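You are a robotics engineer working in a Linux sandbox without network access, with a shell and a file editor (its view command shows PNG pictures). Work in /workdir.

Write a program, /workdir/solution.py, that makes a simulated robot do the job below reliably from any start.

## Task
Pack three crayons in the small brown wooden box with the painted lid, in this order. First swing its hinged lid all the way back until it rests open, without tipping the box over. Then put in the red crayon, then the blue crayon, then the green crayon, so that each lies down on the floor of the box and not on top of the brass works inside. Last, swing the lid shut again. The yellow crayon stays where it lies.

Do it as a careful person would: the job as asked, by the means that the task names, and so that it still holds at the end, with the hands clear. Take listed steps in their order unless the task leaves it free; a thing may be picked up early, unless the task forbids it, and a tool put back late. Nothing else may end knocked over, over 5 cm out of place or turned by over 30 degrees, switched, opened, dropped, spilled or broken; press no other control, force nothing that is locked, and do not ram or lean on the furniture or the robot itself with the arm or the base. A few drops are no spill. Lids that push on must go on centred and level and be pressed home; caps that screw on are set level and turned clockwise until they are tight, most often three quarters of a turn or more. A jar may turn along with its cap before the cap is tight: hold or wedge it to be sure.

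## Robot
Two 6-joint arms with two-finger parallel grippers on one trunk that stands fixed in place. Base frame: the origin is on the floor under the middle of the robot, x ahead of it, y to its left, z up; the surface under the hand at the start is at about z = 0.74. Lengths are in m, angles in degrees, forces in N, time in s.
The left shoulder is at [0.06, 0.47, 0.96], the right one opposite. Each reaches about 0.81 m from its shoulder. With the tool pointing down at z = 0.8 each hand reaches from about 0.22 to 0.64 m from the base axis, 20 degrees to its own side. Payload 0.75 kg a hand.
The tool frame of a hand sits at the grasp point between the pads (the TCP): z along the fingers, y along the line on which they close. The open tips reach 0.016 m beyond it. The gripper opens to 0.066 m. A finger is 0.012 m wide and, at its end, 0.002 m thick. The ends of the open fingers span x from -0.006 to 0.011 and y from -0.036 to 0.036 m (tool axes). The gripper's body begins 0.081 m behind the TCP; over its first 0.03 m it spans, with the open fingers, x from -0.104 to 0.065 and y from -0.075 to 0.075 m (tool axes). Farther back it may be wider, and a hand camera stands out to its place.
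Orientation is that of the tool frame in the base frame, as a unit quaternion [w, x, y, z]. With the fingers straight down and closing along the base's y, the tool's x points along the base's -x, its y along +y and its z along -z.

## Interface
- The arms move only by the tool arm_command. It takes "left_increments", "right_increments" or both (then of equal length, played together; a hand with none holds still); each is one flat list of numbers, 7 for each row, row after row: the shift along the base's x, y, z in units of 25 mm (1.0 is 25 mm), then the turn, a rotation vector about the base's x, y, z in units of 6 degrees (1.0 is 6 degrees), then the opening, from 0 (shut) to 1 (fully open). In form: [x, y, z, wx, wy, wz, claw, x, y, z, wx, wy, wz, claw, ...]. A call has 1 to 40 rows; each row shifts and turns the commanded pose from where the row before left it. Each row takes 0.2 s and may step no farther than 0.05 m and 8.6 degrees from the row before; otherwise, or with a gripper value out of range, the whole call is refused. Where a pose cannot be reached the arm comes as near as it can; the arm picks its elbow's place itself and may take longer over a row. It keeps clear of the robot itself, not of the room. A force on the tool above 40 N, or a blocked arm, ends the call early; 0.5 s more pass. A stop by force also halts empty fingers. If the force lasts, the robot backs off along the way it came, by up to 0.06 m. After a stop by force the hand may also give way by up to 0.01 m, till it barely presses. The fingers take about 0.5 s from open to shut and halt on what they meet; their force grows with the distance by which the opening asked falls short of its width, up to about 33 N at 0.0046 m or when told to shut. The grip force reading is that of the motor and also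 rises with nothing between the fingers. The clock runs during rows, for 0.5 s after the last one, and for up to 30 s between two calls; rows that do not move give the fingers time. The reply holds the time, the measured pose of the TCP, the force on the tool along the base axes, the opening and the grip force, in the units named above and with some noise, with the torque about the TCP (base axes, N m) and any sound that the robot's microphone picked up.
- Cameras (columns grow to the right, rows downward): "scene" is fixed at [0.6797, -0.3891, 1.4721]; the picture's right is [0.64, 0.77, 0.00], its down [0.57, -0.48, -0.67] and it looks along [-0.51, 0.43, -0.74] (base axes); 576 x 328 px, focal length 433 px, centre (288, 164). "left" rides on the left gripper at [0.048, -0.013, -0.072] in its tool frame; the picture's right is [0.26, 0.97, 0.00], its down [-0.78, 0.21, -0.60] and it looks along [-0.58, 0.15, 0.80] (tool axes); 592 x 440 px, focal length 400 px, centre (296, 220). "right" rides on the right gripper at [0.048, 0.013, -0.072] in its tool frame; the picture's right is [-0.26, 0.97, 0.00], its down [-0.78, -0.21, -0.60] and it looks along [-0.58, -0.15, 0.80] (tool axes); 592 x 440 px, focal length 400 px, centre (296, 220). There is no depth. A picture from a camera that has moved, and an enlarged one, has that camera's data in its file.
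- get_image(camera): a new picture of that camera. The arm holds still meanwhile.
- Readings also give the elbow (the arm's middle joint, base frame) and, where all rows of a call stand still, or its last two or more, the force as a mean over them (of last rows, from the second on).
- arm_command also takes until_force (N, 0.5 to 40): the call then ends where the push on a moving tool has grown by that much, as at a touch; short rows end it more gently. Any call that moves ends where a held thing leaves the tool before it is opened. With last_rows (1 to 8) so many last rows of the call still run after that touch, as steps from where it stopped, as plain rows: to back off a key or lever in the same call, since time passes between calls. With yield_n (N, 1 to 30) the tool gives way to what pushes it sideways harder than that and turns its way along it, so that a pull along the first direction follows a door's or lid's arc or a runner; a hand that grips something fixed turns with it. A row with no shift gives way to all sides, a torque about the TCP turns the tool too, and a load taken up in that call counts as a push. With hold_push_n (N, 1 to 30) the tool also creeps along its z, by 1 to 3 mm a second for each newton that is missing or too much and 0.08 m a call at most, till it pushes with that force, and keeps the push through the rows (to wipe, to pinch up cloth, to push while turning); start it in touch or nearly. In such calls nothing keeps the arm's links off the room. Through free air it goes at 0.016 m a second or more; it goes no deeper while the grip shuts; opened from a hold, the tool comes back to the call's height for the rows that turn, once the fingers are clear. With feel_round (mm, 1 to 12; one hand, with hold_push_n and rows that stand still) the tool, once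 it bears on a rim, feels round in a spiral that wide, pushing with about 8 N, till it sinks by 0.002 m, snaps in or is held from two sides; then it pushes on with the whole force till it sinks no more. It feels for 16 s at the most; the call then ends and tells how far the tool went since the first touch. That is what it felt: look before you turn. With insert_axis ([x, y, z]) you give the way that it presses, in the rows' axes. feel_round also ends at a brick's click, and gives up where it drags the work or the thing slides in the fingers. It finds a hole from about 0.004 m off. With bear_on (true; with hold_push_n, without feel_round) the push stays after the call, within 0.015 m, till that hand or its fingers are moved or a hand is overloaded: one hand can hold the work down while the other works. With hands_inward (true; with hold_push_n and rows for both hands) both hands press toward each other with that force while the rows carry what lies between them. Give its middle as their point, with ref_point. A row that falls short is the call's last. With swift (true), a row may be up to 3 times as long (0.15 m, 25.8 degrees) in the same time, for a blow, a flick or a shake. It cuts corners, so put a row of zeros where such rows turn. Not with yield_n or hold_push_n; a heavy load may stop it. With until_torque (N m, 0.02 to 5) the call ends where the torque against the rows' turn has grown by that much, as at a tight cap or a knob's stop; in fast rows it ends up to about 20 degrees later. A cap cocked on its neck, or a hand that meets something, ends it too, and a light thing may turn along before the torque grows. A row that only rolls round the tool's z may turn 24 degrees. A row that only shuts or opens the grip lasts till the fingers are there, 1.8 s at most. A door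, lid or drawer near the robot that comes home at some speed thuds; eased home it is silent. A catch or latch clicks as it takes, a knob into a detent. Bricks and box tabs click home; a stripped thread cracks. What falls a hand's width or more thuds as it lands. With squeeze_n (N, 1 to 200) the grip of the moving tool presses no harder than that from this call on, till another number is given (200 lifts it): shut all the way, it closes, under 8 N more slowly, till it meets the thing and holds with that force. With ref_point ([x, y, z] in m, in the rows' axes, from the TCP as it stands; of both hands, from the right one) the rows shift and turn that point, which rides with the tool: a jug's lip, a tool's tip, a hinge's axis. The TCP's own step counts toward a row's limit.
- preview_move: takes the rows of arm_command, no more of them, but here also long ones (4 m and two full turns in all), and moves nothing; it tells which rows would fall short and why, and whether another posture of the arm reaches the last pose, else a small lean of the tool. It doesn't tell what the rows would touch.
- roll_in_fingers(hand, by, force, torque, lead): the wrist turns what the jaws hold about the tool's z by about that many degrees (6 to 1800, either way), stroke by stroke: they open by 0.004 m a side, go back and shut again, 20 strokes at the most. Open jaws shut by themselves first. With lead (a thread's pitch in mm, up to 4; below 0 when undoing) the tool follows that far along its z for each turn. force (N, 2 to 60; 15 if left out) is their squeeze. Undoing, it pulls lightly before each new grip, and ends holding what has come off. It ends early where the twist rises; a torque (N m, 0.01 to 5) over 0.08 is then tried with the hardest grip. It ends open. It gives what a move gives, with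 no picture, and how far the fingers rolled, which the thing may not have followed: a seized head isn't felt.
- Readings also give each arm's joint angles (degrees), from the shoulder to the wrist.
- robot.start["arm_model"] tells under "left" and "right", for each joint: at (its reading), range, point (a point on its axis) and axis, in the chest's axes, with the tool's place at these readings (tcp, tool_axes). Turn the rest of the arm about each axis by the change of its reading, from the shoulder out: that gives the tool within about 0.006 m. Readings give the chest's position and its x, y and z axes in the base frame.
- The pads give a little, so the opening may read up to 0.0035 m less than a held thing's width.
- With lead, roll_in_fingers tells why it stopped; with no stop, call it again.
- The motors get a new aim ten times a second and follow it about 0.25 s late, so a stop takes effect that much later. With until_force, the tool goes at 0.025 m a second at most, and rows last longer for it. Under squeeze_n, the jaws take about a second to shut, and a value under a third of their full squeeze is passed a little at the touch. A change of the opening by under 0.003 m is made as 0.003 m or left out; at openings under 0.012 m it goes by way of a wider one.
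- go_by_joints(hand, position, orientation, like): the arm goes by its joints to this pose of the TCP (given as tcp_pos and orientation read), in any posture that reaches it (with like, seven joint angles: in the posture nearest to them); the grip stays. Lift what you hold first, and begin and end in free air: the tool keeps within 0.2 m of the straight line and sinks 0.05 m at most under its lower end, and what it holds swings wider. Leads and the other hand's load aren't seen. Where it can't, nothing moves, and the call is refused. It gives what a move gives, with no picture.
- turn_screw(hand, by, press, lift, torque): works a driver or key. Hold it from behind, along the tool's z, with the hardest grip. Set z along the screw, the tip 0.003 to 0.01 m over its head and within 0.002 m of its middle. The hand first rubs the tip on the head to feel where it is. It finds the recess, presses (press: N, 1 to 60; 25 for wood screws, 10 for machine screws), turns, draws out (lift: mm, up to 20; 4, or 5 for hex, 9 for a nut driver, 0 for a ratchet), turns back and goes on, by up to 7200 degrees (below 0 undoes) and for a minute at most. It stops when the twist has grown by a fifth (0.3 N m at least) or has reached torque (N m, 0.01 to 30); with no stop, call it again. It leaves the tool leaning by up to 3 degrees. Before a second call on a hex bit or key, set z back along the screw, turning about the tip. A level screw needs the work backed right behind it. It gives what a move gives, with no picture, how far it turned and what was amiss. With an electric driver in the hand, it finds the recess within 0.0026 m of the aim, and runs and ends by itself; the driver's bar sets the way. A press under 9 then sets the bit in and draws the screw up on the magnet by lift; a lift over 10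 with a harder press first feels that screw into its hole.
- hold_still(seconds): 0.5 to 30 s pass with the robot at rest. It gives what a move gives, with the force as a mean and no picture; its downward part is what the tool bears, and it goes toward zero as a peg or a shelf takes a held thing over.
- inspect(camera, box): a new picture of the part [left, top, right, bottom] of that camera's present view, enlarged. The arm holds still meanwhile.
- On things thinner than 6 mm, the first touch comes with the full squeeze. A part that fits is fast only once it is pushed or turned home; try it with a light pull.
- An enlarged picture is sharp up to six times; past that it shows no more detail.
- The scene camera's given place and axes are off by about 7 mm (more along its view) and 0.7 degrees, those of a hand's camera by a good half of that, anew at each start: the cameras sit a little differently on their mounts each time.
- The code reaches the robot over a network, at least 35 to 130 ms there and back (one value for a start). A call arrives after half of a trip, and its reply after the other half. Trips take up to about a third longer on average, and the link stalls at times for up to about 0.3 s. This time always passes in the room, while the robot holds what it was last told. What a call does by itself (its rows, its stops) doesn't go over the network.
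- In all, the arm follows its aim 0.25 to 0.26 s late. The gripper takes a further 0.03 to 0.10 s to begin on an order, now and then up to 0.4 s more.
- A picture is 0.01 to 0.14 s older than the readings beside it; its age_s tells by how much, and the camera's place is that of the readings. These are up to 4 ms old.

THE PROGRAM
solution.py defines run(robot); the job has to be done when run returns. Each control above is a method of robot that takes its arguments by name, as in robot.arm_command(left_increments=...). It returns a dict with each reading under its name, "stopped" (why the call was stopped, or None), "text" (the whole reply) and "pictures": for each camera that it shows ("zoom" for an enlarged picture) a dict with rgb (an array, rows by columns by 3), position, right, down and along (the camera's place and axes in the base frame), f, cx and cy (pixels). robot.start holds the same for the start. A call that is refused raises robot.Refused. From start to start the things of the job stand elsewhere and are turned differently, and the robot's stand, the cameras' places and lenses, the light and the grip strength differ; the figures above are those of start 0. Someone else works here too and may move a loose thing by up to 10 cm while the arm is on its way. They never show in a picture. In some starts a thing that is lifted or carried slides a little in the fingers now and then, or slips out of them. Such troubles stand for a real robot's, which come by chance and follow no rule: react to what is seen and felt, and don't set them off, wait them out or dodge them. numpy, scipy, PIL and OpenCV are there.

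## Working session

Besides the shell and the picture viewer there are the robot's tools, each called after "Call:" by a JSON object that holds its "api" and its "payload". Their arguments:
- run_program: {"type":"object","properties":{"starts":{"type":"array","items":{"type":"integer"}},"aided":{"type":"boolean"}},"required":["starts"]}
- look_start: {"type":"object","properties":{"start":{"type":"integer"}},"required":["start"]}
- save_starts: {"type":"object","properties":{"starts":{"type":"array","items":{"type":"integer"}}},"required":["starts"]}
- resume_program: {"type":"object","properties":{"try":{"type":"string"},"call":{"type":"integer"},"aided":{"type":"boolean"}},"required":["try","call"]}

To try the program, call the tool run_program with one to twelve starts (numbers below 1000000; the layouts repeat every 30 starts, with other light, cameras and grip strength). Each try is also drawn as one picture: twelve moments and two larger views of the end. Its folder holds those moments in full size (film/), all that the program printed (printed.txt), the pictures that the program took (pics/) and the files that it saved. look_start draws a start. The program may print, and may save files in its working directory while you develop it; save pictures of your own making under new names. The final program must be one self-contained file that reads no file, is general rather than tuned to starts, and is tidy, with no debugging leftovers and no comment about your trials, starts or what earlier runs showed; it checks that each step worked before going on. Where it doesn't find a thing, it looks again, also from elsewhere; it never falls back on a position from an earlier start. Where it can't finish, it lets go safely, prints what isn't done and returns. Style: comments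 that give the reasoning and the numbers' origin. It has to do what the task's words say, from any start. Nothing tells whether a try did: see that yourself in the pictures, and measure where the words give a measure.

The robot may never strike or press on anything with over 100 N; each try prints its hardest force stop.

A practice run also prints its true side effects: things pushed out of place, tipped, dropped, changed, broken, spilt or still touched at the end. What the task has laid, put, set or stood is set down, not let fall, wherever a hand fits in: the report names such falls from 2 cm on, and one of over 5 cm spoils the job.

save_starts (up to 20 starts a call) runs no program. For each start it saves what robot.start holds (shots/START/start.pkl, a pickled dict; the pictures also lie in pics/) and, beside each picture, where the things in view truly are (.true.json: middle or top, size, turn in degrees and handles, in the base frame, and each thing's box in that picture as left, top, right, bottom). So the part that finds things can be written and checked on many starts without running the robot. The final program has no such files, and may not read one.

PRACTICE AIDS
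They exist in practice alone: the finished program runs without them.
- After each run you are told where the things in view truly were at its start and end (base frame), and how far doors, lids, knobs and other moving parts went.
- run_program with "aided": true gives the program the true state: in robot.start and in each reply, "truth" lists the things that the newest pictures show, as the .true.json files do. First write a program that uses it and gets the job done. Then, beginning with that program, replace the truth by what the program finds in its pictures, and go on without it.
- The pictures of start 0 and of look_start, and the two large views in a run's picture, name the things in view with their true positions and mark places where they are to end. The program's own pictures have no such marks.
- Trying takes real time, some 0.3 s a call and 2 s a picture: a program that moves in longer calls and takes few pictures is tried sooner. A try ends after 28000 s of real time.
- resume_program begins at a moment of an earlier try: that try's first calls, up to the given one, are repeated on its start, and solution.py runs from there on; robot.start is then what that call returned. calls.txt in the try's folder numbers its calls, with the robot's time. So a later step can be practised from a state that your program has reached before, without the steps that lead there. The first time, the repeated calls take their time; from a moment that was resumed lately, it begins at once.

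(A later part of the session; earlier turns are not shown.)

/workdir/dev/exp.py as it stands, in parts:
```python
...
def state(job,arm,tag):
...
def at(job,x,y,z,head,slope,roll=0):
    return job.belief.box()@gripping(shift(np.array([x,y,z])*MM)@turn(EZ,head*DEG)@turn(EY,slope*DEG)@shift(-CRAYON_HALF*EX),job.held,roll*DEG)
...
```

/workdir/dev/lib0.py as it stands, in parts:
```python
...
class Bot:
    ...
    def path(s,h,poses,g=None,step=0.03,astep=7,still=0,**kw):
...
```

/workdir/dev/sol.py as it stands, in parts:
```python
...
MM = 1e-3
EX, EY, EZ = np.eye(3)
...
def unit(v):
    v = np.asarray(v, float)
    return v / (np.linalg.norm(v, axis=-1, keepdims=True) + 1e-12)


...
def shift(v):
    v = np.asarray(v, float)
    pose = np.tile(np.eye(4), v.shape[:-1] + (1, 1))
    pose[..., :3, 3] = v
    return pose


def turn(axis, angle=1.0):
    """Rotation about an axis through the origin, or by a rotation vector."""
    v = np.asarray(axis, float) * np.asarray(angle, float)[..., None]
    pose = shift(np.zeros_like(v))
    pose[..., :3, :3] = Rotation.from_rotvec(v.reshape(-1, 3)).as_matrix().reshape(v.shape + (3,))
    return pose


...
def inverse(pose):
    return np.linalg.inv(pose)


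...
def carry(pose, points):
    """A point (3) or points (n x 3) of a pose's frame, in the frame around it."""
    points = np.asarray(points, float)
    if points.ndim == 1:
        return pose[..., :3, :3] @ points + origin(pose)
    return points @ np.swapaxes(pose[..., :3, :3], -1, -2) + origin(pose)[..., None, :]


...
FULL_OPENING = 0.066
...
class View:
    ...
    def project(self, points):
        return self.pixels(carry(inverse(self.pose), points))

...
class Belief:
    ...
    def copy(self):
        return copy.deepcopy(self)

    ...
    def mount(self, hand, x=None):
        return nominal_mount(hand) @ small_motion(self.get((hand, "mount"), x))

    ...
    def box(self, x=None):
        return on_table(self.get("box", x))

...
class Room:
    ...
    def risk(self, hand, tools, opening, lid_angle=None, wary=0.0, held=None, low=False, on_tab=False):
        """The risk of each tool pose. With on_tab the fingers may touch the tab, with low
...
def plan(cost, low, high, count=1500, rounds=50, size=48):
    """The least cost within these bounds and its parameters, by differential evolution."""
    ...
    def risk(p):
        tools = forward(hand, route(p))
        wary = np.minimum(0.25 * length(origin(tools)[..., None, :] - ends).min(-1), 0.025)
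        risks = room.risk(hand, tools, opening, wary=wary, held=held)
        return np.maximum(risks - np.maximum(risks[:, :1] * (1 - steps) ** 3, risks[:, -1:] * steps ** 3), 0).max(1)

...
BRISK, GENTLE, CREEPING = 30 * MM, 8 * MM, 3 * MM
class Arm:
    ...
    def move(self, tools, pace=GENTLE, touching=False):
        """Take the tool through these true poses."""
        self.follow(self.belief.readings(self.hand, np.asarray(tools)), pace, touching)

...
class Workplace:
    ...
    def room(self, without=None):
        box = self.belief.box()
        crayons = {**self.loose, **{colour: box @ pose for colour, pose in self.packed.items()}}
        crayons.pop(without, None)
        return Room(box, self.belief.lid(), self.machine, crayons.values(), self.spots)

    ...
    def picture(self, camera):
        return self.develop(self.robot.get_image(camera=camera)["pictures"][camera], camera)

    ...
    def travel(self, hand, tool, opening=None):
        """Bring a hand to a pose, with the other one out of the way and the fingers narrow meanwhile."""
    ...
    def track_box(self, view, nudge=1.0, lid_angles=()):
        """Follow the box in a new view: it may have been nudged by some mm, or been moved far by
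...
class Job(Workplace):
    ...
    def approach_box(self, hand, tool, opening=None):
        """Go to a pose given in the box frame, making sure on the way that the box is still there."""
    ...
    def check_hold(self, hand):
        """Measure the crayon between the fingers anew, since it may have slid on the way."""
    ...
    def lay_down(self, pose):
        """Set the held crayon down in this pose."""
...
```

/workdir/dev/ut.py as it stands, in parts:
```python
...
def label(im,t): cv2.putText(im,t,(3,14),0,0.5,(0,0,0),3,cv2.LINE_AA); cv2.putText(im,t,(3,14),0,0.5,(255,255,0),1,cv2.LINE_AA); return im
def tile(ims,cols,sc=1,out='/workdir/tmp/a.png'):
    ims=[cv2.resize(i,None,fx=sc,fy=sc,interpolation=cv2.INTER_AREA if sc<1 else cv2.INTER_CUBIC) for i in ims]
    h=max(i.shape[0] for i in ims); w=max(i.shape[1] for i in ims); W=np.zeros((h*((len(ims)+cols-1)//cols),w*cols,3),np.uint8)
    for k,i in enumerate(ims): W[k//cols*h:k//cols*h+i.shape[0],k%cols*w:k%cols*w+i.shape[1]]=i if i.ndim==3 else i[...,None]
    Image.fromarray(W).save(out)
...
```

View /workdir/runs/009_start11/film.png

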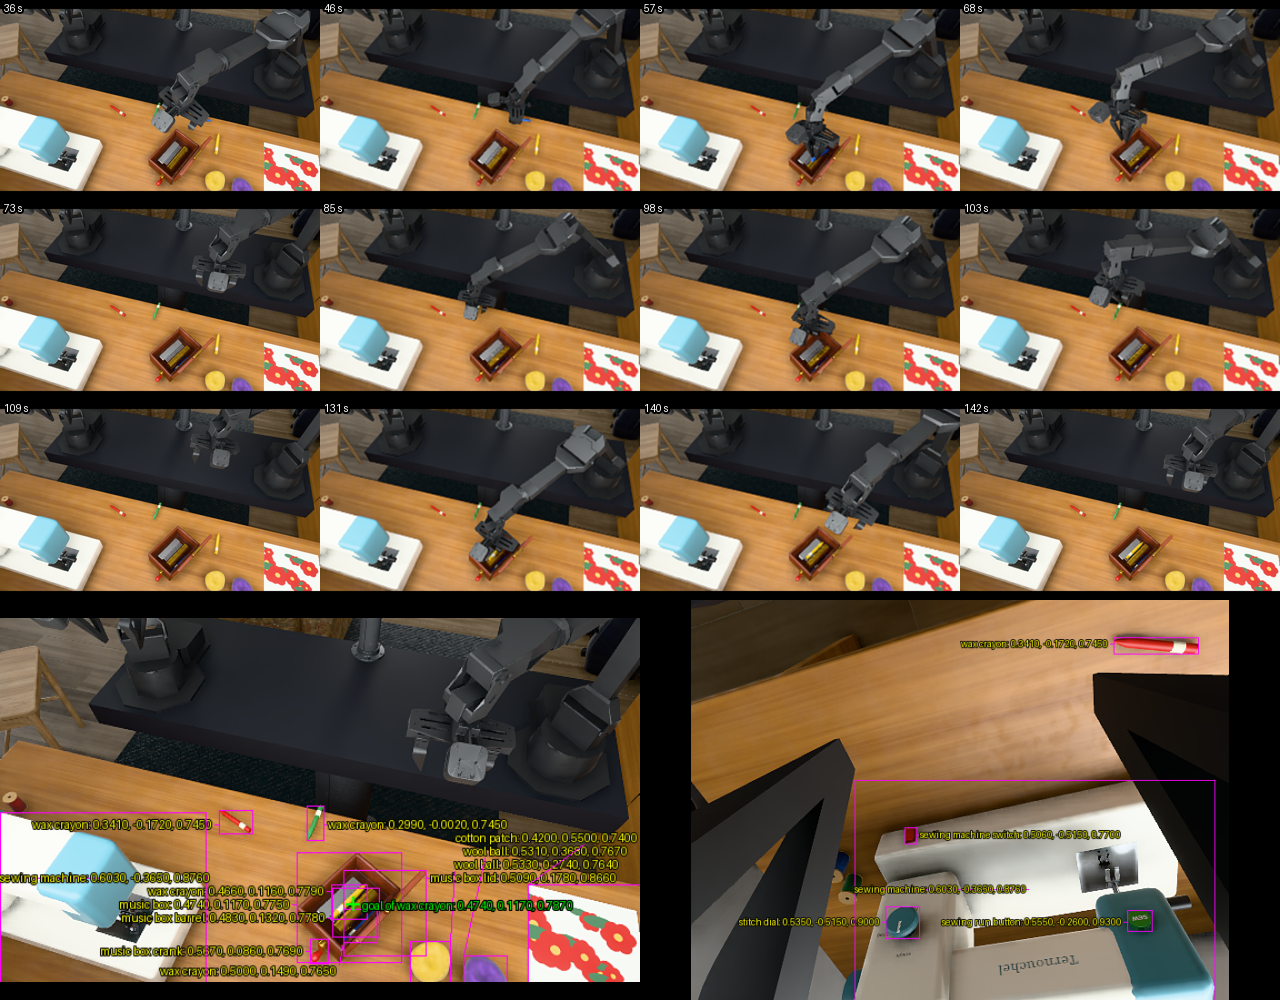

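```bash
cd /workdir; cat dev/pics.py dev/tile.py; for r in 010_start4 010_start11 011_start4 011_start11 012_start11 008_start11 016_start0; do echo $r; ls runs/$r/pics | grep png | tr '\n' ' '; echo; done
```

```text
"""pics.py run cols scale idx... : tile logged pictures"""
from ut import *
import glob
d=glob.glob(f'/workdir/runs/{sys.argv[1]}')[0]; L=pickle.load(open(d+'/log.pkl','rb')); ims=[]
for a in sys.argv[4:]:
    lo,hi=(a.split('-')*2)[:2]
    for i in range(int(lo),min(int(hi)+1,len(L))):
        for c,p in (L[i][2].get('pictures') or {}).items(): ims.append(label(np.array(p['rgb'],np.uint8).copy(),f'{i} {c}'))
tile(ims,int(sys.argv[2]),float(sys.argv[3]))
import sys
from PIL import Image,ImageDraw
# tile.py out cols scale files...
out,cols,sc=sys.argv[1],int(sys.argv[2]),float(sys.argv[3]); fs=sys.argv[4:]
ims=[Image.open(f).convert('RGB') for f in fs]
ims=[i.resize((int(i.width*sc),int(i.height*sc)),Image.LANCZOS) for i in ims]
w=max(i.width for i in ims);h=max(i.height for i in ims)
W=Image.new('RGB',(w*cols,h*((len(ims)+cols-1)//cols)))
for k,(i,f) in enumerate(zip(ims,fs)):
    d=ImageDraw.Draw(i); t='/'.join(f.split('/')[-3:]).replace('/pics','').replace('.png','');d.rectangle((0,0,6*len(t)+4,12),fill=0); d.text((2,1),t,fill=(255,255,0))
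    W.paste(i,((k%cols)*w,(k//cols)*h))
W.save(out)
010_start4
000_left.png 000_right.png 000_scene.png 
010_start11
000_left.png 000_right.png 000_scene.png 
011_start4
000_left.png 000_right.png 000_scene.png 
011_start11
000_left.png 000_right.png 000_scene.png 
012_start11
000_left.png 000_right.png 000_scene.png 
008_start11
021_zoom.png 023_scene.png 025_zoom.png 027_zoom.png 029_zoom.png 032_zoom.png 
016_start0
148_left.png 151_zoom.png 153_zoom.png 159_left.png 161_left.png 163_left.png 165_left.png 167_left.png 169_left.png 172_left.png 174_left.png 
```

```bash
cd /workdir/dev; OMP_NUM_THREADS=1 python pics.py '014_start0' 3 0.9 38-42 76-80 115-119
```

```text
(no output)
```

View /workdir/tmp/a.png

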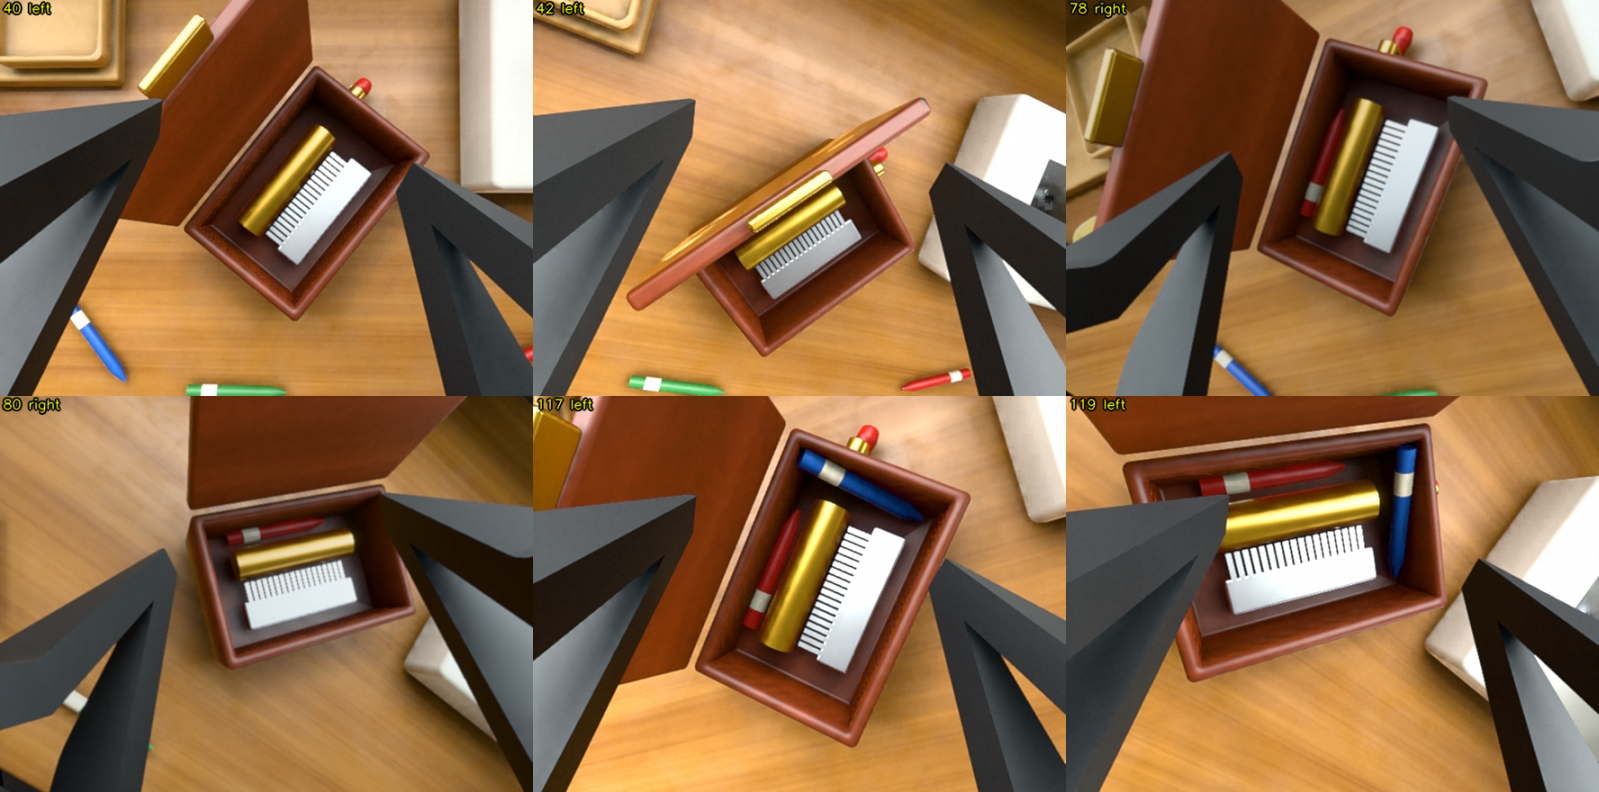

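```bash
cd /workdir; cat solution.py; cat >> dev/exp.py <<'E'
def eye(job,h,e,t,z=4,opening=None):
    B=job.belief.box(); e=carry(B,np.array(e)*MM); t=carry(B,np.array(t)*MM); M=job.belief.mount(h); lens=job.lenses[h]
    a=unit(t-e); r=unit(np.cross(a,EX)); C=shift(e); C[:3,:3]=np.stack([r,np.cross(a,r),a],1)
    def T(p): return C@turn(EZ,p[:,0])@turn(EX,p[:,1])@turn(EY,p[:,2])@inverse(M)
    c,p=plan(lambda p:job.room().risk(h,T(p),FULL_OPENING,wary=.008),[-4,-.35,-.1],[4,-.1,.1])
    sol.print('eye',h,round(c,2))
    if c>3: return
    job.travel(h,T(p[None])[0],opening); v=job.picture(h); job.track_box(v,.3); u=v.project(t); s=v.size/z/2; u=np.clip(u,s,v.size-s)
    job.robot.inspect(camera=h,box=np.rint([*u-s,*u+s]).astype(int).tolist())
def probe7(job):
    h='left'; arm=job.arms[h]
    job.approach_box(h,inverse(job.belief.box())@at(job,0,25,95,90,40))
    job.track_box(job.check_hold(h),.3)
    arm.move(at(job,0,38,60,90,35)); arm.move(at(job,0,41,40,90,35),CREEPING,True); state(job,arm,'on barrel')
    arm.move(at(job,0,41,37,90,35),CREEPING,True); state(job,arm,'on barrel')
    arm.move(at(job,0,30,95,90,40))
    job.lay_down(job.taken_from)
    eye(job,'left',(-130,-20,190),(-50,-15,28))
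    eye(job,'right',(135,-20,190),(50,-15,28))
    eye(job,'left',(-20,-78,200),(-30,-34,28))
    eye(job,'left',(-10,0,260),(0,18,38),2.5)
E
cat > solution.py <<'E'
import sys; sys.path.insert(0,'/workdir/dev')
import harness, exp
def run(robot): harness.run(robot,('014_start0',98),exp.probe7)
E
```

```text
import sys; sys.path.insert(0,'/workdir/dev')
import harness, exp
def run(robot): harness.run(robot,('014_start0',98),exp.probe6)
```

Call:
{"api": "resume_program", "payload": {"try": "014_start0", "call": 98, "aided": true}}

```text
start 0: the program ran to its end; ended at 356 s after 31 calls; force stops 0; side effects: none; picture: runs/019_start0/film.png
truly, at the start (base frame, m): music box lid middle [0.454, 0.03, 0.816], turned to -0.0 degrees (shut 0.0, open 100.0); wax crayon middle [0.328, -0.197, 0.745], turned 22.0 degrees; music box middle [0.455, 0.031, 0.775], turned -37.0 degrees; wax crayon middle [0.321, 0.222, 0.745], turned 128.0 degrees; wax crayon middle [0.278, 0.091, 0.745], turned -180.0 degrees; sewing run button middle [0.505, -0.21, 0.93], slid to -0.0 (shut 0.0, open 0.003); presser foot middle [0.571, -0.164, 0.858], slid to 0.0003 (shut 0.0, open 0.016); music box crank middle [0.542, -0.013, 0.769], turned to -0.0 degrees (shut 0.0, open 360.0); wax crayon middle [0.33, 0.32, 0.745], turned 90.0 degrees; wool ball middle [0.483, 0.324, 0.764], turned 91.0 degrees; sewing machine middle [0.552, -0.315, 0.876], turned -90.0 degrees; wool ball middle [0.482, 0.418, 0.767], turned 90.0 degrees
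truly, at the end (base frame, m): music box lid middle [0.503, 0.09, 0.867], turned to 99.9 degrees (shut 0.0, open 100.0); wax crayon middle [0.482, 0.07, 0.765], turned -130.0 degrees; music box middle [0.458, 0.036, 0.775], turned -40.0 degrees; wax crayon middle [0.323, 0.222, 0.745], turned 128.0 degrees; wax crayon middle [0.278, 0.091, 0.745], turned -180.0 degrees; music box barrel middle [0.47, 0.049, 0.778], turned to -0.0 degrees (shut 0.0, open 360.0); music box crank middle [0.544, -0.012, 0.769], turned to -0.0 degrees (shut 0.0, open 360.0); stitch dial middle [0.485, -0.465, 0.9], turned to 0.0 degrees (shut 0.0, open 180.0); bobbin winder middle [0.56, -0.44, 1.014], slid to 0.0 (shut 0.0, open 0.02); wool ball middle [0.483, 0.324, 0.764], turned 91.0 degrees; sewing hand wheel middle [0.56, -0.534, 0.945], turned to 0.0 degrees (shut 0.0, open 360.0); sewing machine middle [0.552, -0.315, 0.876], turned -90.0 degrees; sewing machine switch middle [0.456, -0.465, 0.77], turned to -10.0 degrees (shut -10.0, open 10.0); wool winder middle [0.63, 0.345, 0.765], turned -90.0 degrees; wool ball middle [0.482, 0.418, 0.767], turned 90.0 degrees; winder cone middle [0.63, 0.4, 0.825], turned to 0.0 degrees (shut 0.0, open 360.0)
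truly, parts that move: music box lid turns from 0 (shut) to 100 (open) degrees: -0 at the start, -0 to 100 on the way, 99.9 at the end; sewing run button slides from 0 (shut) to 3 (open) mm: -0 at the start, -0 to -0 on the way, -0 at the end; presser foot slides from 0 (shut) to 16 (open) mm: 0.3 at the start, 0.3 to 0.3 on the way, 0.3 at the end; music box crank turns from 0 (shut) to 360 (open) degrees: -0 at the start, -0 to -0 on the way, -0 at the end; music box barrel turns from 0 (shut) to 360 (open) degrees: 0 at the start, 0 to 0 on the way, -0 at the end; stitch dial turns from 0 (shut) to 180 (open) degrees: 0 at the start, 0 to 0 on the way, 0 at the end; bobbin winder slides from 0 (shut) to 20 (open) mm: 0 at the start, 0 to 0 on the way, 0 at the end; wool winder crank turns from 0 (shut) to 360 (open) degrees: 0 at the start, 0 to 0 on the way, 0 at the end
on barrel box [0.46, 0.038, 0.779] -40.0 4   [-4.2 40.8 26] yaw 0 tilt 4 z [21 32]   [9.6 11.9 95] yaw 91 tilt 35 z [65 126]   believed tip [11.1 52.4 71.1]
on barrel box [0.459, 0.037, 0.778] -40.0 3   [-3.5 41.5 26] yaw 0 tilt 3 z [20 32]   [10.6 7.6 97] yaw 91 tilt 35 z [66 127]   believed tip [11 46.9 72.3]
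eye left 0.0
eye right 0.13
eye left 0.0
eye left 0.0
calls 130 cpu 6
```

```bash
cd /workdir/dev; OMP_NUM_THREADS=1 python - <<'E'
from ut import *
L=pickle.load(open('/workdir/runs/019_start0/log.pkl','rb'))
ims=[label(np.array(e[2]['pictures']['zoom']['rgb'],np.uint8).copy(),str(i)) for i,e in enumerate(L) if e[0]=='inspect' and e[1]['camera']!='scene']
print([i.shape for i in ims]); tile(ims,2,1)
E
```

```text
[(440, 592, 3), (440, 592, 3), (440, 592, 3), (440, 592, 3)]
```

View /workdir/tmp/a.png

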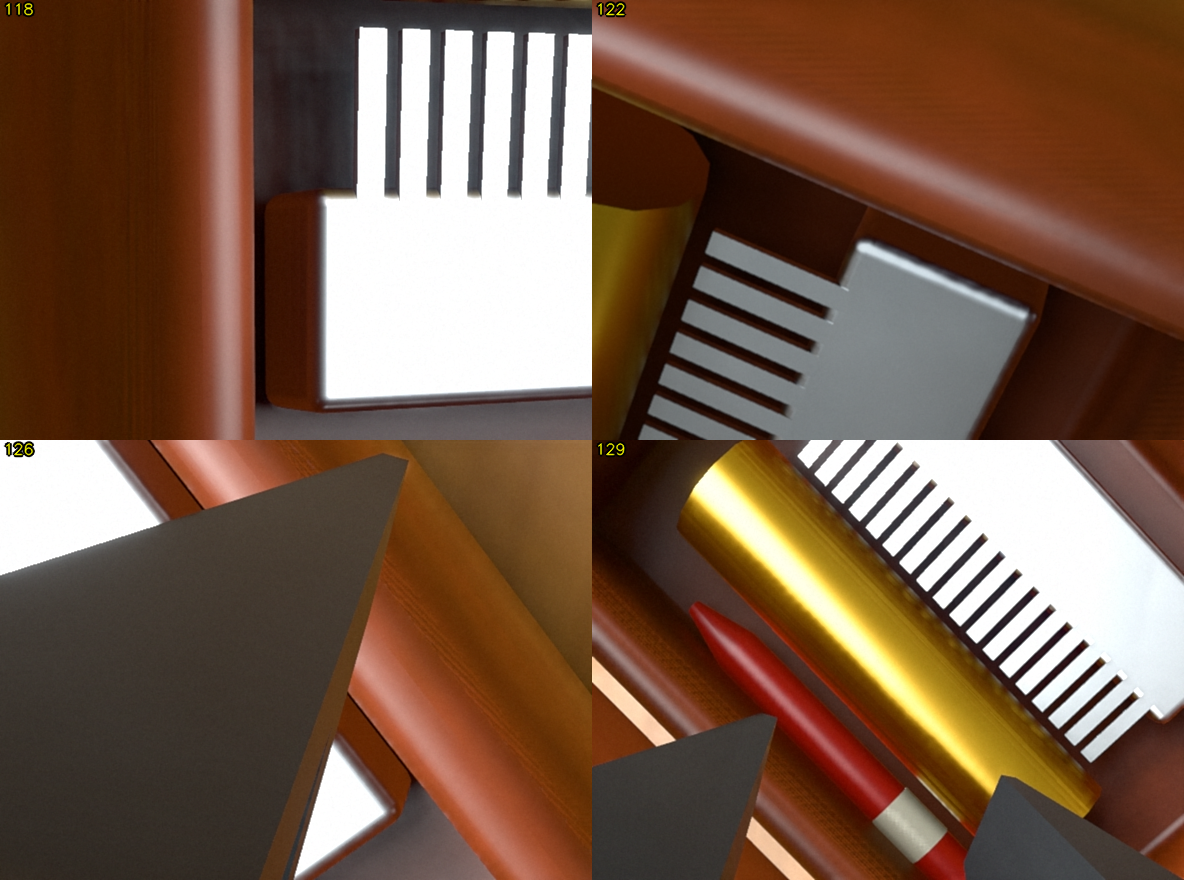

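```bash
cd /workdir; cat src/p2_edges.py src/p4_belief.py
```

```text
# ---------------------------------------------------------------------------
# Pictures, and fitting the outlines of known shapes to them
# ---------------------------------------------------------------------------

class View:
    """A picture with its lens. `pose` is the best guess of the camera's true pose."""

    def __init__(self, picture, camera, q=None):
        self.camera, self.q, self.shades = camera, q, {}
        self.rgb = cv2.GaussianBlur(np.asarray(picture["rgb"], np.float32), (0, 0), 0.8)
        self.size = np.array(self.rgb.shape[1::-1])
        self.f = picture["f"]
        self.centre = np.array([picture["cx"], picture["cy"]]) - 0.5
        self.stated = shift(picture["position"])
        axes = np.stack([picture[k] for k in ("right", "down", "along")], axis=1)
        self.stated[:3, :3] = Rotation.from_matrix(axes).as_matrix()
        self.pose = self.stated
        self.hidden = np.zeros(self.rgb.shape[:2], np.uint8)

    def pixels(self, local):
        return local[..., :2] / np.maximum(local[..., 2:], 0.005) * self.f + self.centre

    def project(self, points):
        return self.pixels(carry(inverse(self.pose), points))

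    def rays(self, uv):
        xy = (np.asarray(uv, float) - self.centre) / self.f
        return unit(np.concatenate([xy, np.ones_like(xy[..., :1])], -1) @ self.pose[:3, :3].T)

    def at_height(self, uv, z):
        rays, eye = self.rays(uv), origin(self.pose)
        return eye + rays * (z - eye[2]) / np.minimum(rays[..., 2:], -1e-3)

    def hide(self, local, margin):
        """Mark the convex hull of these points (camera frame) as covered by the robot."""
        hull = cv2.convexHull(np.clip(self.pixels(local), -5000, 5000).astype(np.int32))
        cv2.fillConvexPoly(self.hidden, hull, 1)
        cv2.polylines(self.hidden, [hull], True, 1, 2 * margin)

    def shows(self, uv, border=3):
        inside = ((uv >= border) & (uv <= self.size - 1 - border)).all(-1)
        col, row = np.moveaxis(np.clip(uv, 0, self.size - 1).astype(int), -1, 0)
        return inside & (self.hidden[row, col] == 0)


def sample(image, uv):
    flat = np.clip(uv, -1e4, 1e4).reshape(1, -1, 2).astype(np.float32)
    parts = [cv2.remap(image, part, None, cv2.INTER_LINEAR, borderMode=cv2.BORDER_REPLICATE)
             for part in np.array_split(flat, 1 + flat.shape[1] // 32000, axis=1)]
    return np.hstack(parts).reshape(uv.shape[:-1] + image.shape[2:])


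FINGER_EDGE, WALL_EDGE, LID_EDGE, BRASS_EDGE, STEEL_EDGE, BAND_EDGE = range(6)
WAX_EDGE = {"red": 6, "green": 7, "blue": 8}


def edge_strength(view, uv, normals, kinds, offsets):
    """How well each place along each outward normal looks like that kind of edge."""
    spots = uv[:, None] + normals[:, None] * offsets[:, None]
    inner = sample(view.rgb, spots - 1.25 * normals[:, None])
    outer = sample(view.rgb, spots + 1.25 * normals[:, None])
    # Scaled so that a step counts about the same in shade as in full light.
    step = (outer - inner) / np.sqrt((inner + outer).mean(-1, keepdims=True) + 20)
    red, green, blue = np.moveaxis(step, -1, 0)
    # A shadow keeps the ratio of green to red, so this step ignores it.
    yellower = 2.5 * (green - red * (inner + outer + 10)[..., 1] / (inner + outer + 15)[..., 0])
    purer = 12 * (inner / (inner.sum(-1, keepdims=True) + 15) - outer / (outer.sum(-1, keepdims=True) + 15))
    strength = np.choose(kinds[:, None], [
        np.maximum(red, green),                    # fingers are darker than all else
        yellower,
        np.maximum(green, 1.3 * (green - blue)),   # the lacquer is dark, or in glare less yellow
        -yellower,
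        -0.5 * blue,
        -0.3 * (red + green + blue),
        *np.moveaxis(purer, -1, 0)])
    return np.maximum(strength, 0), view.shows(spots)


def fit_outline(view, outline, mean, cov, tolerance=0.3 * MM):
    """Bayesian fit of a shape's parameters to the edges in a picture.

    outline(x) samples the visible edges and returns place (the samples' places in
    the camera frame as a function of the parameters), their outward normals in the
    picture, their kinds and their weights. The result is the new mean and covariance,
    the share of samples that met an edge, and the number of those.
    """
    rng = np.random.default_rng(0)
    values, vectors = np.linalg.eigh(cov)
    root = vectors * np.sqrt(np.maximum(values, 0))
    identity = np.eye(len(mean))

    def linearise(z):
        place, normals, kinds, weights = outline(mean + root @ z)
        local = place(mean + root @ z)
        uv = view.pixels(local)
        slope = np.stack([((view.pixels(place(mean + root @ (z + 1e-3 * e))) - uv) * normals).sum(1)
                          for e in identity], axis=1) / 1e-3
        noise = 0.3 ** 2 + (tolerance * view.f / local[:, 2]) ** 2
        return uv, normals, kinds, slope, weights / noise

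    def search(z, spread):
        """Particle search, from blurred edges to sharp ones; gives a few distinct optima."""
        uv, normals, kinds, slope, _ = linearise(z)
        if len(uv) < 12:
            return []
        sigma = spread * np.median(length(slope))
        reach = int(np.clip(4 * sigma, 6, 110))
        strength, _ = edge_strength(view, uv, normals, kinds, np.arange(-reach, reach + 1.0))
        strength = strength / (strength + 0.7)
        basis = np.linalg.svd(slope, full_matrices=False)[2][:7]
        crowd = spread * 1.2 * rng.normal(size=(3000, len(basis))) @ basis
        blur = max(sigma / 3, 1.0)
        while True:
            bell = np.exp(-0.5 * (np.arange(-int(3 * blur), int(3 * blur) + 1) / blur) ** 2)
            wide = np.exp(ndimage.grey_dilation(np.log(strength + 0.02), structure=np.log(bell)[None]))
            index = np.clip(np.rint(crowd @ slope.T).astype(int) + reach, 0, 2 * reach)
            score = wide[np.arange(len(uv)), index].mean(1) - 0.002 * ((z + crowd) ** 2).sum(1)
            crowd = crowd[np.argsort(-score)[:60]]
            if blur <= 1.0:
                break
            blur = max(blur * 0.6, 1.0)
            seen = slope @ basis.T
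            leeway = np.linalg.inv(seen.T @ seen / len(uv) / (0.6 * blur) ** 2
                                   + np.eye(len(basis)) / (0.5 * spread) ** 2)
            steps = rng.normal(size=(1440, len(basis))) @ np.linalg.cholesky(leeway).T @ basis
            crowd = np.vstack([crowd, np.repeat(crowd, 24, axis=0) + steps])
        return [z + crowd[0]]

    def polish(z):
        """Robust Gauss-Newton steps onto the nearest strong edges."""
        for width in (2.5, 1.5, 1.0, 1.0):
            uv, normals, kinds, slope, weights = linearise(z)
            if len(uv) < 12:
                return mean, cov, 0.0, 0
            offsets = np.arange(-3 * width, 3 * width + 0.1, 0.2)
            strength, shown = edge_strength(view, uv, normals, kinds, offsets)
            peak = (strength == ndimage.maximum_filter1d(strength, 9, axis=1)) & shown
            peak[:, [0, -1]] = False
            merit = strength * peak * np.exp(-0.5 * (offsets / (1.5 * width)) ** 2)
            miss, found = offsets[merit.argmax(1)], merit.max(1) > 0.35
            step = np.zeros_like(z)
            for _ in range(4):
                w = weights * found / (1 + ((miss - slope @ step) / width) ** 2) ** 2
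                information = identity + slope.T @ (slope * w[:, None])
                step = np.linalg.solve(information, slope.T @ (w * miss) - z)
            z = z + step
        met = found & (np.abs(miss - slope @ step) < 1.5)
        return mean + root @ z, root @ np.linalg.inv(information) @ root.T, met.mean(), met.sum()

    starts = search(np.zeros(len(mean)), 1.0)
    # A large first step slides the samples along their edges, so search once more from there.
    starts += [z for first in list(starts) for z in search(first, 0.5)]
    return max((polish(z) for z in starts), key=lambda fit: fit[2], default=(mean, cov, 0.0, 0))


def outward_normals(view, local, along, outward):
    """Picture normals of edges that run `along` and face `outward` (camera frame)."""
    uv = view.pixels(local)
    tangent = unit(view.pixels(local + 1e-4 * along) - uv)
    normals = np.stack([tangent[:, 1], -tangent[:, 0]], axis=1)
    facing = ((view.pixels(local + 1e-4 * outward) - uv) * normals).sum(1)
    return normals * np.where(facing < 0, -1, 1)[:, None]


def rod_side(a, b, radius, eye, towards, spacing):
    """Samples on that silhouette line of a rod which lies on the side `towards`."""
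    count = max(3, int(length(b - a) / spacing))
    side = unit(np.cross(b - a, a - eye))
    side *= 1 if side @ towards > 0 else -1
    points = a + np.outer((np.arange(count) + 0.5) / count, b - a) + radius * side
    return np.hstack([points, np.tile([*unit(b - a), *side], (count, 1))])


def cuboid_silhouette(cuboid, radius, eye, spacing):
    """Silhouette lines of a cuboid with rounded edges: rows of point, direction, outward."""
    core = grown(cuboid, -radius)
    lines = []
    for axis, i, j in itertools.product(range(3), (0, 1), (0, 1)):
        u, v = (axis + 1) % 3, (axis + 2) % 3
        ends = core.copy()
        ends[:, u], ends[:, v] = core[i, u], core[j, v]
        out_u, out_v = 2 * i - 1, 2 * j - 1
        if ((eye[u] - cuboid[i, u]) * out_u > 0) != ((eye[v] - cuboid[j, v]) * out_v > 0):
            towards = np.eye(3)[u] * out_u + np.eye(3)[v] * out_v
            lines.append(rod_side(*ends, radius, eye, towards, spacing))
    return lines


def blocked_by(cuboid, eye, points, beyond=1.0):
    """Whether the sight lines to these points (or so much farther) pass through a cuboid."""
    low, high = ((corner - eye) / (points - eye + 1e-12) for corner in cuboid)
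    enter, leave = np.minimum(low, high).max(-1), np.maximum(low, high).min(-1)
    return (enter < leave) & (enter < beyond) & (leave > 0)


def seen_inside_box(eye, lid_angle, points):
    """Whether points in the box can be seen past its rim and lid (all in the box frame)."""
    at_rim = points + (eye - points) * (HOLLOW[1, 2] - points[..., 2:]) / (eye[..., 2:] - points[..., 2:])
    to_lid = inverse(lid_pose(lid_angle))
    return (((np.abs(at_rim[..., :2]) < HOLLOW[1, :2] + MM).all(-1) | (points[..., 2] > HOLLOW[1, 2]))
            & ~blocked_by(LID, carry(to_lid, eye), carry(to_lid, points))
            & ~blocked_by(TAB, carry(to_lid, eye), carry(to_lid, points)))


def box_outline(view, box_in_camera, lid_angle):
    """The box's outline for fit_outline; both arguments are functions of the parameters."""

    def outline(x):
        pose, lid = box_in_camera(x), lid_pose(lid_angle(x))
        eye = origin(inverse(pose))
        lid_eye = carry(inverse(lid), eye)
        barrel = BARREL_AXIS + np.outer([-1, 1], (BARREL_HALF - 3 * MM) * EX)
        across = np.cross(EX, BARREL_AXIS - eye)
        parts = [
            (WALL_EDGE, False, cuboid_silhouette(BODY, ROUNDING["body"], eye, 4 * MM)),
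            (LID_EDGE, True, cuboid_silhouette(LID, ROUNDING["lid"], lid_eye, 4 * MM)),
            (BRASS_EDGE, True, cuboid_silhouette(TAB, ROUNDING["tab"], lid_eye, 2 * MM)),
            (BRASS_EDGE, False, [rod_side(*barrel, BARREL_RADIUS, eye, s * across, 6 * MM)
                                 for s in (-1, 1)]),
            # The comb's rear edge is broken up by its teeth.
            (STEEL_EDGE, False, [line for line in cuboid_silhouette(COMB, 0, eye, 2.5 * MM)
                                 if line[:, 1].min() < COMB[1, 1] - MM and abs(line[0, 5]) < 0.5])]
        # Errors along one line are alike, so a line counts as three samples at most.
        rows = np.vstack([np.hstack([line, np.tile([kind, on_lid, min(0.25, 3 / len(line))],
                                                   (len(line), 1))])
                          for kind, on_lid, lines in parts for line in lines])
        kinds, on_lid = rows[:, 9].astype(int), rows[:, 10:11] > 0
        points, along, outward = (np.where(on_lid, moved, own) for own, moved in (
            (rows[:, :3], carry(lid, rows[:, :3])),
            (rows[:, 3:6], rows[:, 3:6] @ lid[:3, :3].T), (rows[:, 6:9], rows[:, 6:9] @ lid[:3, :3].T)))

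        # Wood in front of wood shows no edge, so such samples need a clear view beyond as well.
        beside = points + 2.1 * MM * outward
        beside_lid = carry(inverse(lid), beside)
        wood = (kinds == WALL_EDGE) | (kinds == LID_EDGE)
        depth = np.where(wood, 9.0, 0.995)
        clear = ~(blocked_by(BODY, eye, beside, depth) | blocked_by(LID, lid_eye, beside_lid, depth)
                  | blocked_by(TAB, lid_eye, beside_lid, depth))
        works = ~wood & ~on_lid[:, 0]
        keep = np.where(works, seen_inside_box(eye, lid_angle(x), beside), clear)
        local = carry(pose, points)
        keep &= view.shows(view.pixels(local), 5) & (local[:, 2] > 0.03)
        own, moves = rows[keep, :3], on_lid[keep]

        def place(y):
            return carry(box_in_camera(y), np.where(moves, carry(lid_pose(lid_angle(y)), own), own))

        normals = outward_normals(view, local[keep], along[keep] @ pose[:3, :3].T,
                                  outward[keep] @ pose[:3, :3].T)
        return place, normals, kinds[keep], rows[keep, 11]

    return outline


def rigid_outline(view, in_camera, edges, seen=lambda x, points: True):
    """An outline for fit_outline; edges(eye) lists the kind and the samples of each line."""

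    def outline(x):
        pose = in_camera(x)
        rows = np.vstack([np.hstack([line, np.tile([kind, min(0.5, 3 / len(line))], (len(line), 1))])
                          for kind, line in edges(origin(inverse(pose)))])
        local = carry(pose, rows[:, :3])
        keep = view.shows(view.pixels(local), 4) & (local[:, 2] > 0.03) & seen(x, rows[:, :3])
        rows = rows[keep]
        normals = outward_normals(view, local[keep], rows[:, 3:6] @ pose[:3, :3].T,
                                  rows[:, 6:9] @ pose[:3, :3].T)
        return lambda y: carry(in_camera(y), rows[:, :3]), normals, rows[:, 9].astype(int), rows[:, 10]

    return outline


def finger_edges(eye):
    """The three edges of each fully open finger that its camera sees against the room."""
    lines = np.array([[(8.4, 2.86, 14), (15.14, 17.05, -19), (0, 1000, 0)],
                      [(6.5, 0, 16), (-0.3, 0, 16), (0, 0, 1000)],
                      [(-2.5, 0.2, 14), (-15.92, 3.84, -24), (0, -1000, 0)]]) * MM
    for (a, b, outward), side in itertools.product(lines, (-1, 1)):
        a, b = ((end + FULL_OPENING / 2 * EY) * [1, side, 1] for end in (a, b))
        yield FINGER_EDGE, rod_side(a, b, 0, eye, outward * [1, side, 1], length(b - a) / 14.5)


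def crayon_edges(colour, eye):
    """A crayon's flanks, its cone, the rim of its blunt end and the borders of its paper band."""
    facing, wax = unit(eye * [0, 1, 1]), WAX_EDGE[colour]
    across = np.cross(EX, facing)
    for side in (across, -across):
        for a, b in ((-CRAYON_HALF + 2 * MM, BAND[0] - 2 * MM), (BAND[1] + 3 * MM, CONE_START - 2 * MM)):
            yield wax, rod_side(a * EX, b * EX, CRAYON_RADIUS, eye, side, 2 * MM)
        yield wax, rod_side(34 * MM * EX + 4 * MM * side, 44 * MM * EX + 1.2 * MM * side,
                            0, eye, side, 2 * MM)
    arc = unit(facing + np.outer(np.linspace(-0.7, 0.7, 7), across))
    rim = -1 if eye[0] < -CRAYON_HALF else 1
    for kind, x, way, half in ((BAND_EDGE, BAND[0], -1, 1), (BAND_EDGE, BAND[1], 1, 1),
                               (wax, -CRAYON_HALF, -1, 0.9 * rim)):
        yield kind, np.hstack([x * EX + half * CRAYON_RADIUS * arc, np.cross(EX, arc),
                               np.tile(way * EX, (len(arc), 1))])


# ---------------------------------------------------------------------------
# One Kalman estimate of the cameras' and arms' errors and of where things are
# ---------------------------------------------------------------------------

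# What is left of an arm's error after constant joint offsets; it fades over
# about this much joint travel.
STRAY = np.array([1.5 * MM] * 3 + [0.35 * DEG] * 3)
STRAY_TRAVEL = 60 * DEG
BOX_GUESS = [0.02, 0.02, 8 * DEG]   # how far off a search by colour may be


class Belief:
    def __init__(self):
        # The spreads are those that the robot's description gives.
        spreads = {"scene": [7 * MM, 7 * MM, 12 * MM] + [0.6 * DEG] * 3,
                   "box": [0] * 3, "lid": [0], "crayon": [0] * 5}
        for hand in HANDS:
            spreads[hand, "mount"] = [4 * MM] * 3 + [0.35 * DEG] * 3
            spreads[hand, "joints"] = np.array([1, 1, 1.2, 2.5, 2.5, 3]) * DEG
            spreads[hand, "stray"] = STRAY
        ends = np.cumsum([len(spread) for spread in spreads.values()])
        self.part = {name: slice(end - len(spreads[name]), end) for name, end in zip(spreads, ends)}
        self.mean = np.zeros(ends[-1])
        self.cov = np.diag(np.concatenate(list(spreads.values())) ** 2)
        self.last_q = {}
        # The joints' errors tilt the hand by degrees, but leave the fingertips within millimetres.
        for hand in HANDS:
            part = self.part[hand, "joints"]
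            slope = tcp_slope(hand, joints(hand, shift([0.4, SHOULDER[hand][1] / 4, 0.9]) @ DOWN)) / (8 * MM)
            self.cov[part, part] = np.linalg.inv(np.linalg.inv(self.cov[part, part]) + slope @ slope.T)

    def get(self, name, x=None):
        return (self.mean if x is None else x)[self.part[name]]

    def reset(self, name, value, spread):
        part = self.part[name]
        self.mean[part], self.cov[part], self.cov[:, part] = value, 0, 0
        self.loosen(name, spread)

    def loosen(self, name, spread):
        self.cov[self.part[name], self.part[name]] += np.diag(np.square(spread))

    def copy(self):
        return copy.deepcopy(self)

    def adopt(self, other):
        self.mean, self.cov = other.mean, other.cov

    def arm_moved(self, hand, q):
        kept = np.exp(-length(q - self.last_q.get(hand, q)) / STRAY_TRAVEL)
        part, self.last_q[hand] = self.part[hand, "stray"], q
        self.mean[part] *= kept
        self.cov[part] *= kept
        self.cov[:, part] *= kept
        self.loosen((hand, "stray"), STRAY * np.sqrt(1 - kept ** 2))

    def tool(self, hand, q, x=None):
        """Where the tool truly is at these joint readings."""
        return forward(hand, q + self.get((hand, "joints"), x)) @ small_motion(self.get((hand, "stray"), x))

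    def readings(self, hand, tool):
        """The joint readings at which the tool truly is in this pose."""
        stray = small_motion(self.get((hand, "stray")))
        return joints(hand, tool @ inverse(stray)) - self.get((hand, "joints"))

    def mount(self, hand, x=None):
        return nominal_mount(hand) @ small_motion(self.get((hand, "mount"), x))

    def camera(self, view, x=None):
        if view.camera == "scene":
            return view.stated @ small_motion(self.get("scene", x))
        return self.tool(view.camera, view.q, x) @ self.mount(view.camera, x)

    def box(self, x=None):
        return on_table(self.get("box", x))

    def lid(self, x=None):
        return self.get("lid", x)[0]

    def absorb(self, view, outline, tolerance=0.3 * MM, least=0.5):
        """Update from a picture if enough of the outline fits; gives the share that does."""
        mean, cov, share, count = fit_outline(view, outline, self.mean, self.cov, tolerance)
        if share < least or count < 15:
            return 0.0
        self.mean, self.cov = mean, cov
        return share

    def see_fingers(self, view):
        outline = rigid_outline(view, lambda x: inverse(self.mount(view.camera, x)), finger_edges)
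        return self.absorb(view, outline, 0.05 * MM, 0.6)

    def see_box(self, view):
        return self.absorb(view, box_outline(view, lambda x: inverse(self.camera(view, x)) @ self.box(x),
                                             self.lid), 0.45 * MM)

    def see_crayon(self, view, colour, frame=lambda x: np.eye(4), seen=None):
        """The crayon's place counts in the given frame; seen tells which base points show."""
        def pose(x):
            return frame(x) @ crayon_pose(self.get("crayon", x))

        return self.absorb(view, rigid_outline(
            view, lambda x: inverse(self.camera(view, x)) @ pose(x), lambda eye: crayon_edges(colour, eye),
            lambda x, points: seen(carry(pose(x), points)) if seen else True), 0.4 * MM, 0.4)


def mask_fingers(view, mount, opening):
    for finger in both_fingers(np.vstack([FINGER_END, FINGER_WAIST, FINGER_ROOT]), opening):
        view.hide(carry(inverse(mount), finger), 3)


def mask_robot(view, postures, machine):
    """Mark what the deck, the arms (hand: joint angles) and the sewing machine cover in a scene picture."""
    to_camera, cube = inverse(view.pose), corners(block((-1, 1), (-1, 1), (-1, 1))) / MM

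    def cover(points):
        local = carry(to_camera, points)
        if (local[:, 2] > 0.05).any():
            view.hide(local[local[:, 2] > 0.05], 2)

    cover(lattice(DECK, (8, 20, 2)))
    if machine is not None:
        cover(carry(machine, corners(grown(MACHINE_HEAD, -10 * MM))))
    for hand, q in postures.items():
        tool = forward(hand, q)
        for finger in both_fingers(np.vstack([FINGER_END, FINGER_ROOT]), FULL_OPENING):
            cover(carry(tool, np.vstack([finger, finger * [1, 0, 1]])))
        for *centre, radius in gripper_spheres(hand):
            cover(carry(tool, centre + 0.85 * radius * cube))
        for end in (SHOULDER[hand], carry(tool, -WRIST_TO_TCP * EZ)):
            cover(np.vstack([spot + 25 * MM * cube for spot in np.linspace(end, elbow(hand, q), 6)]))
```

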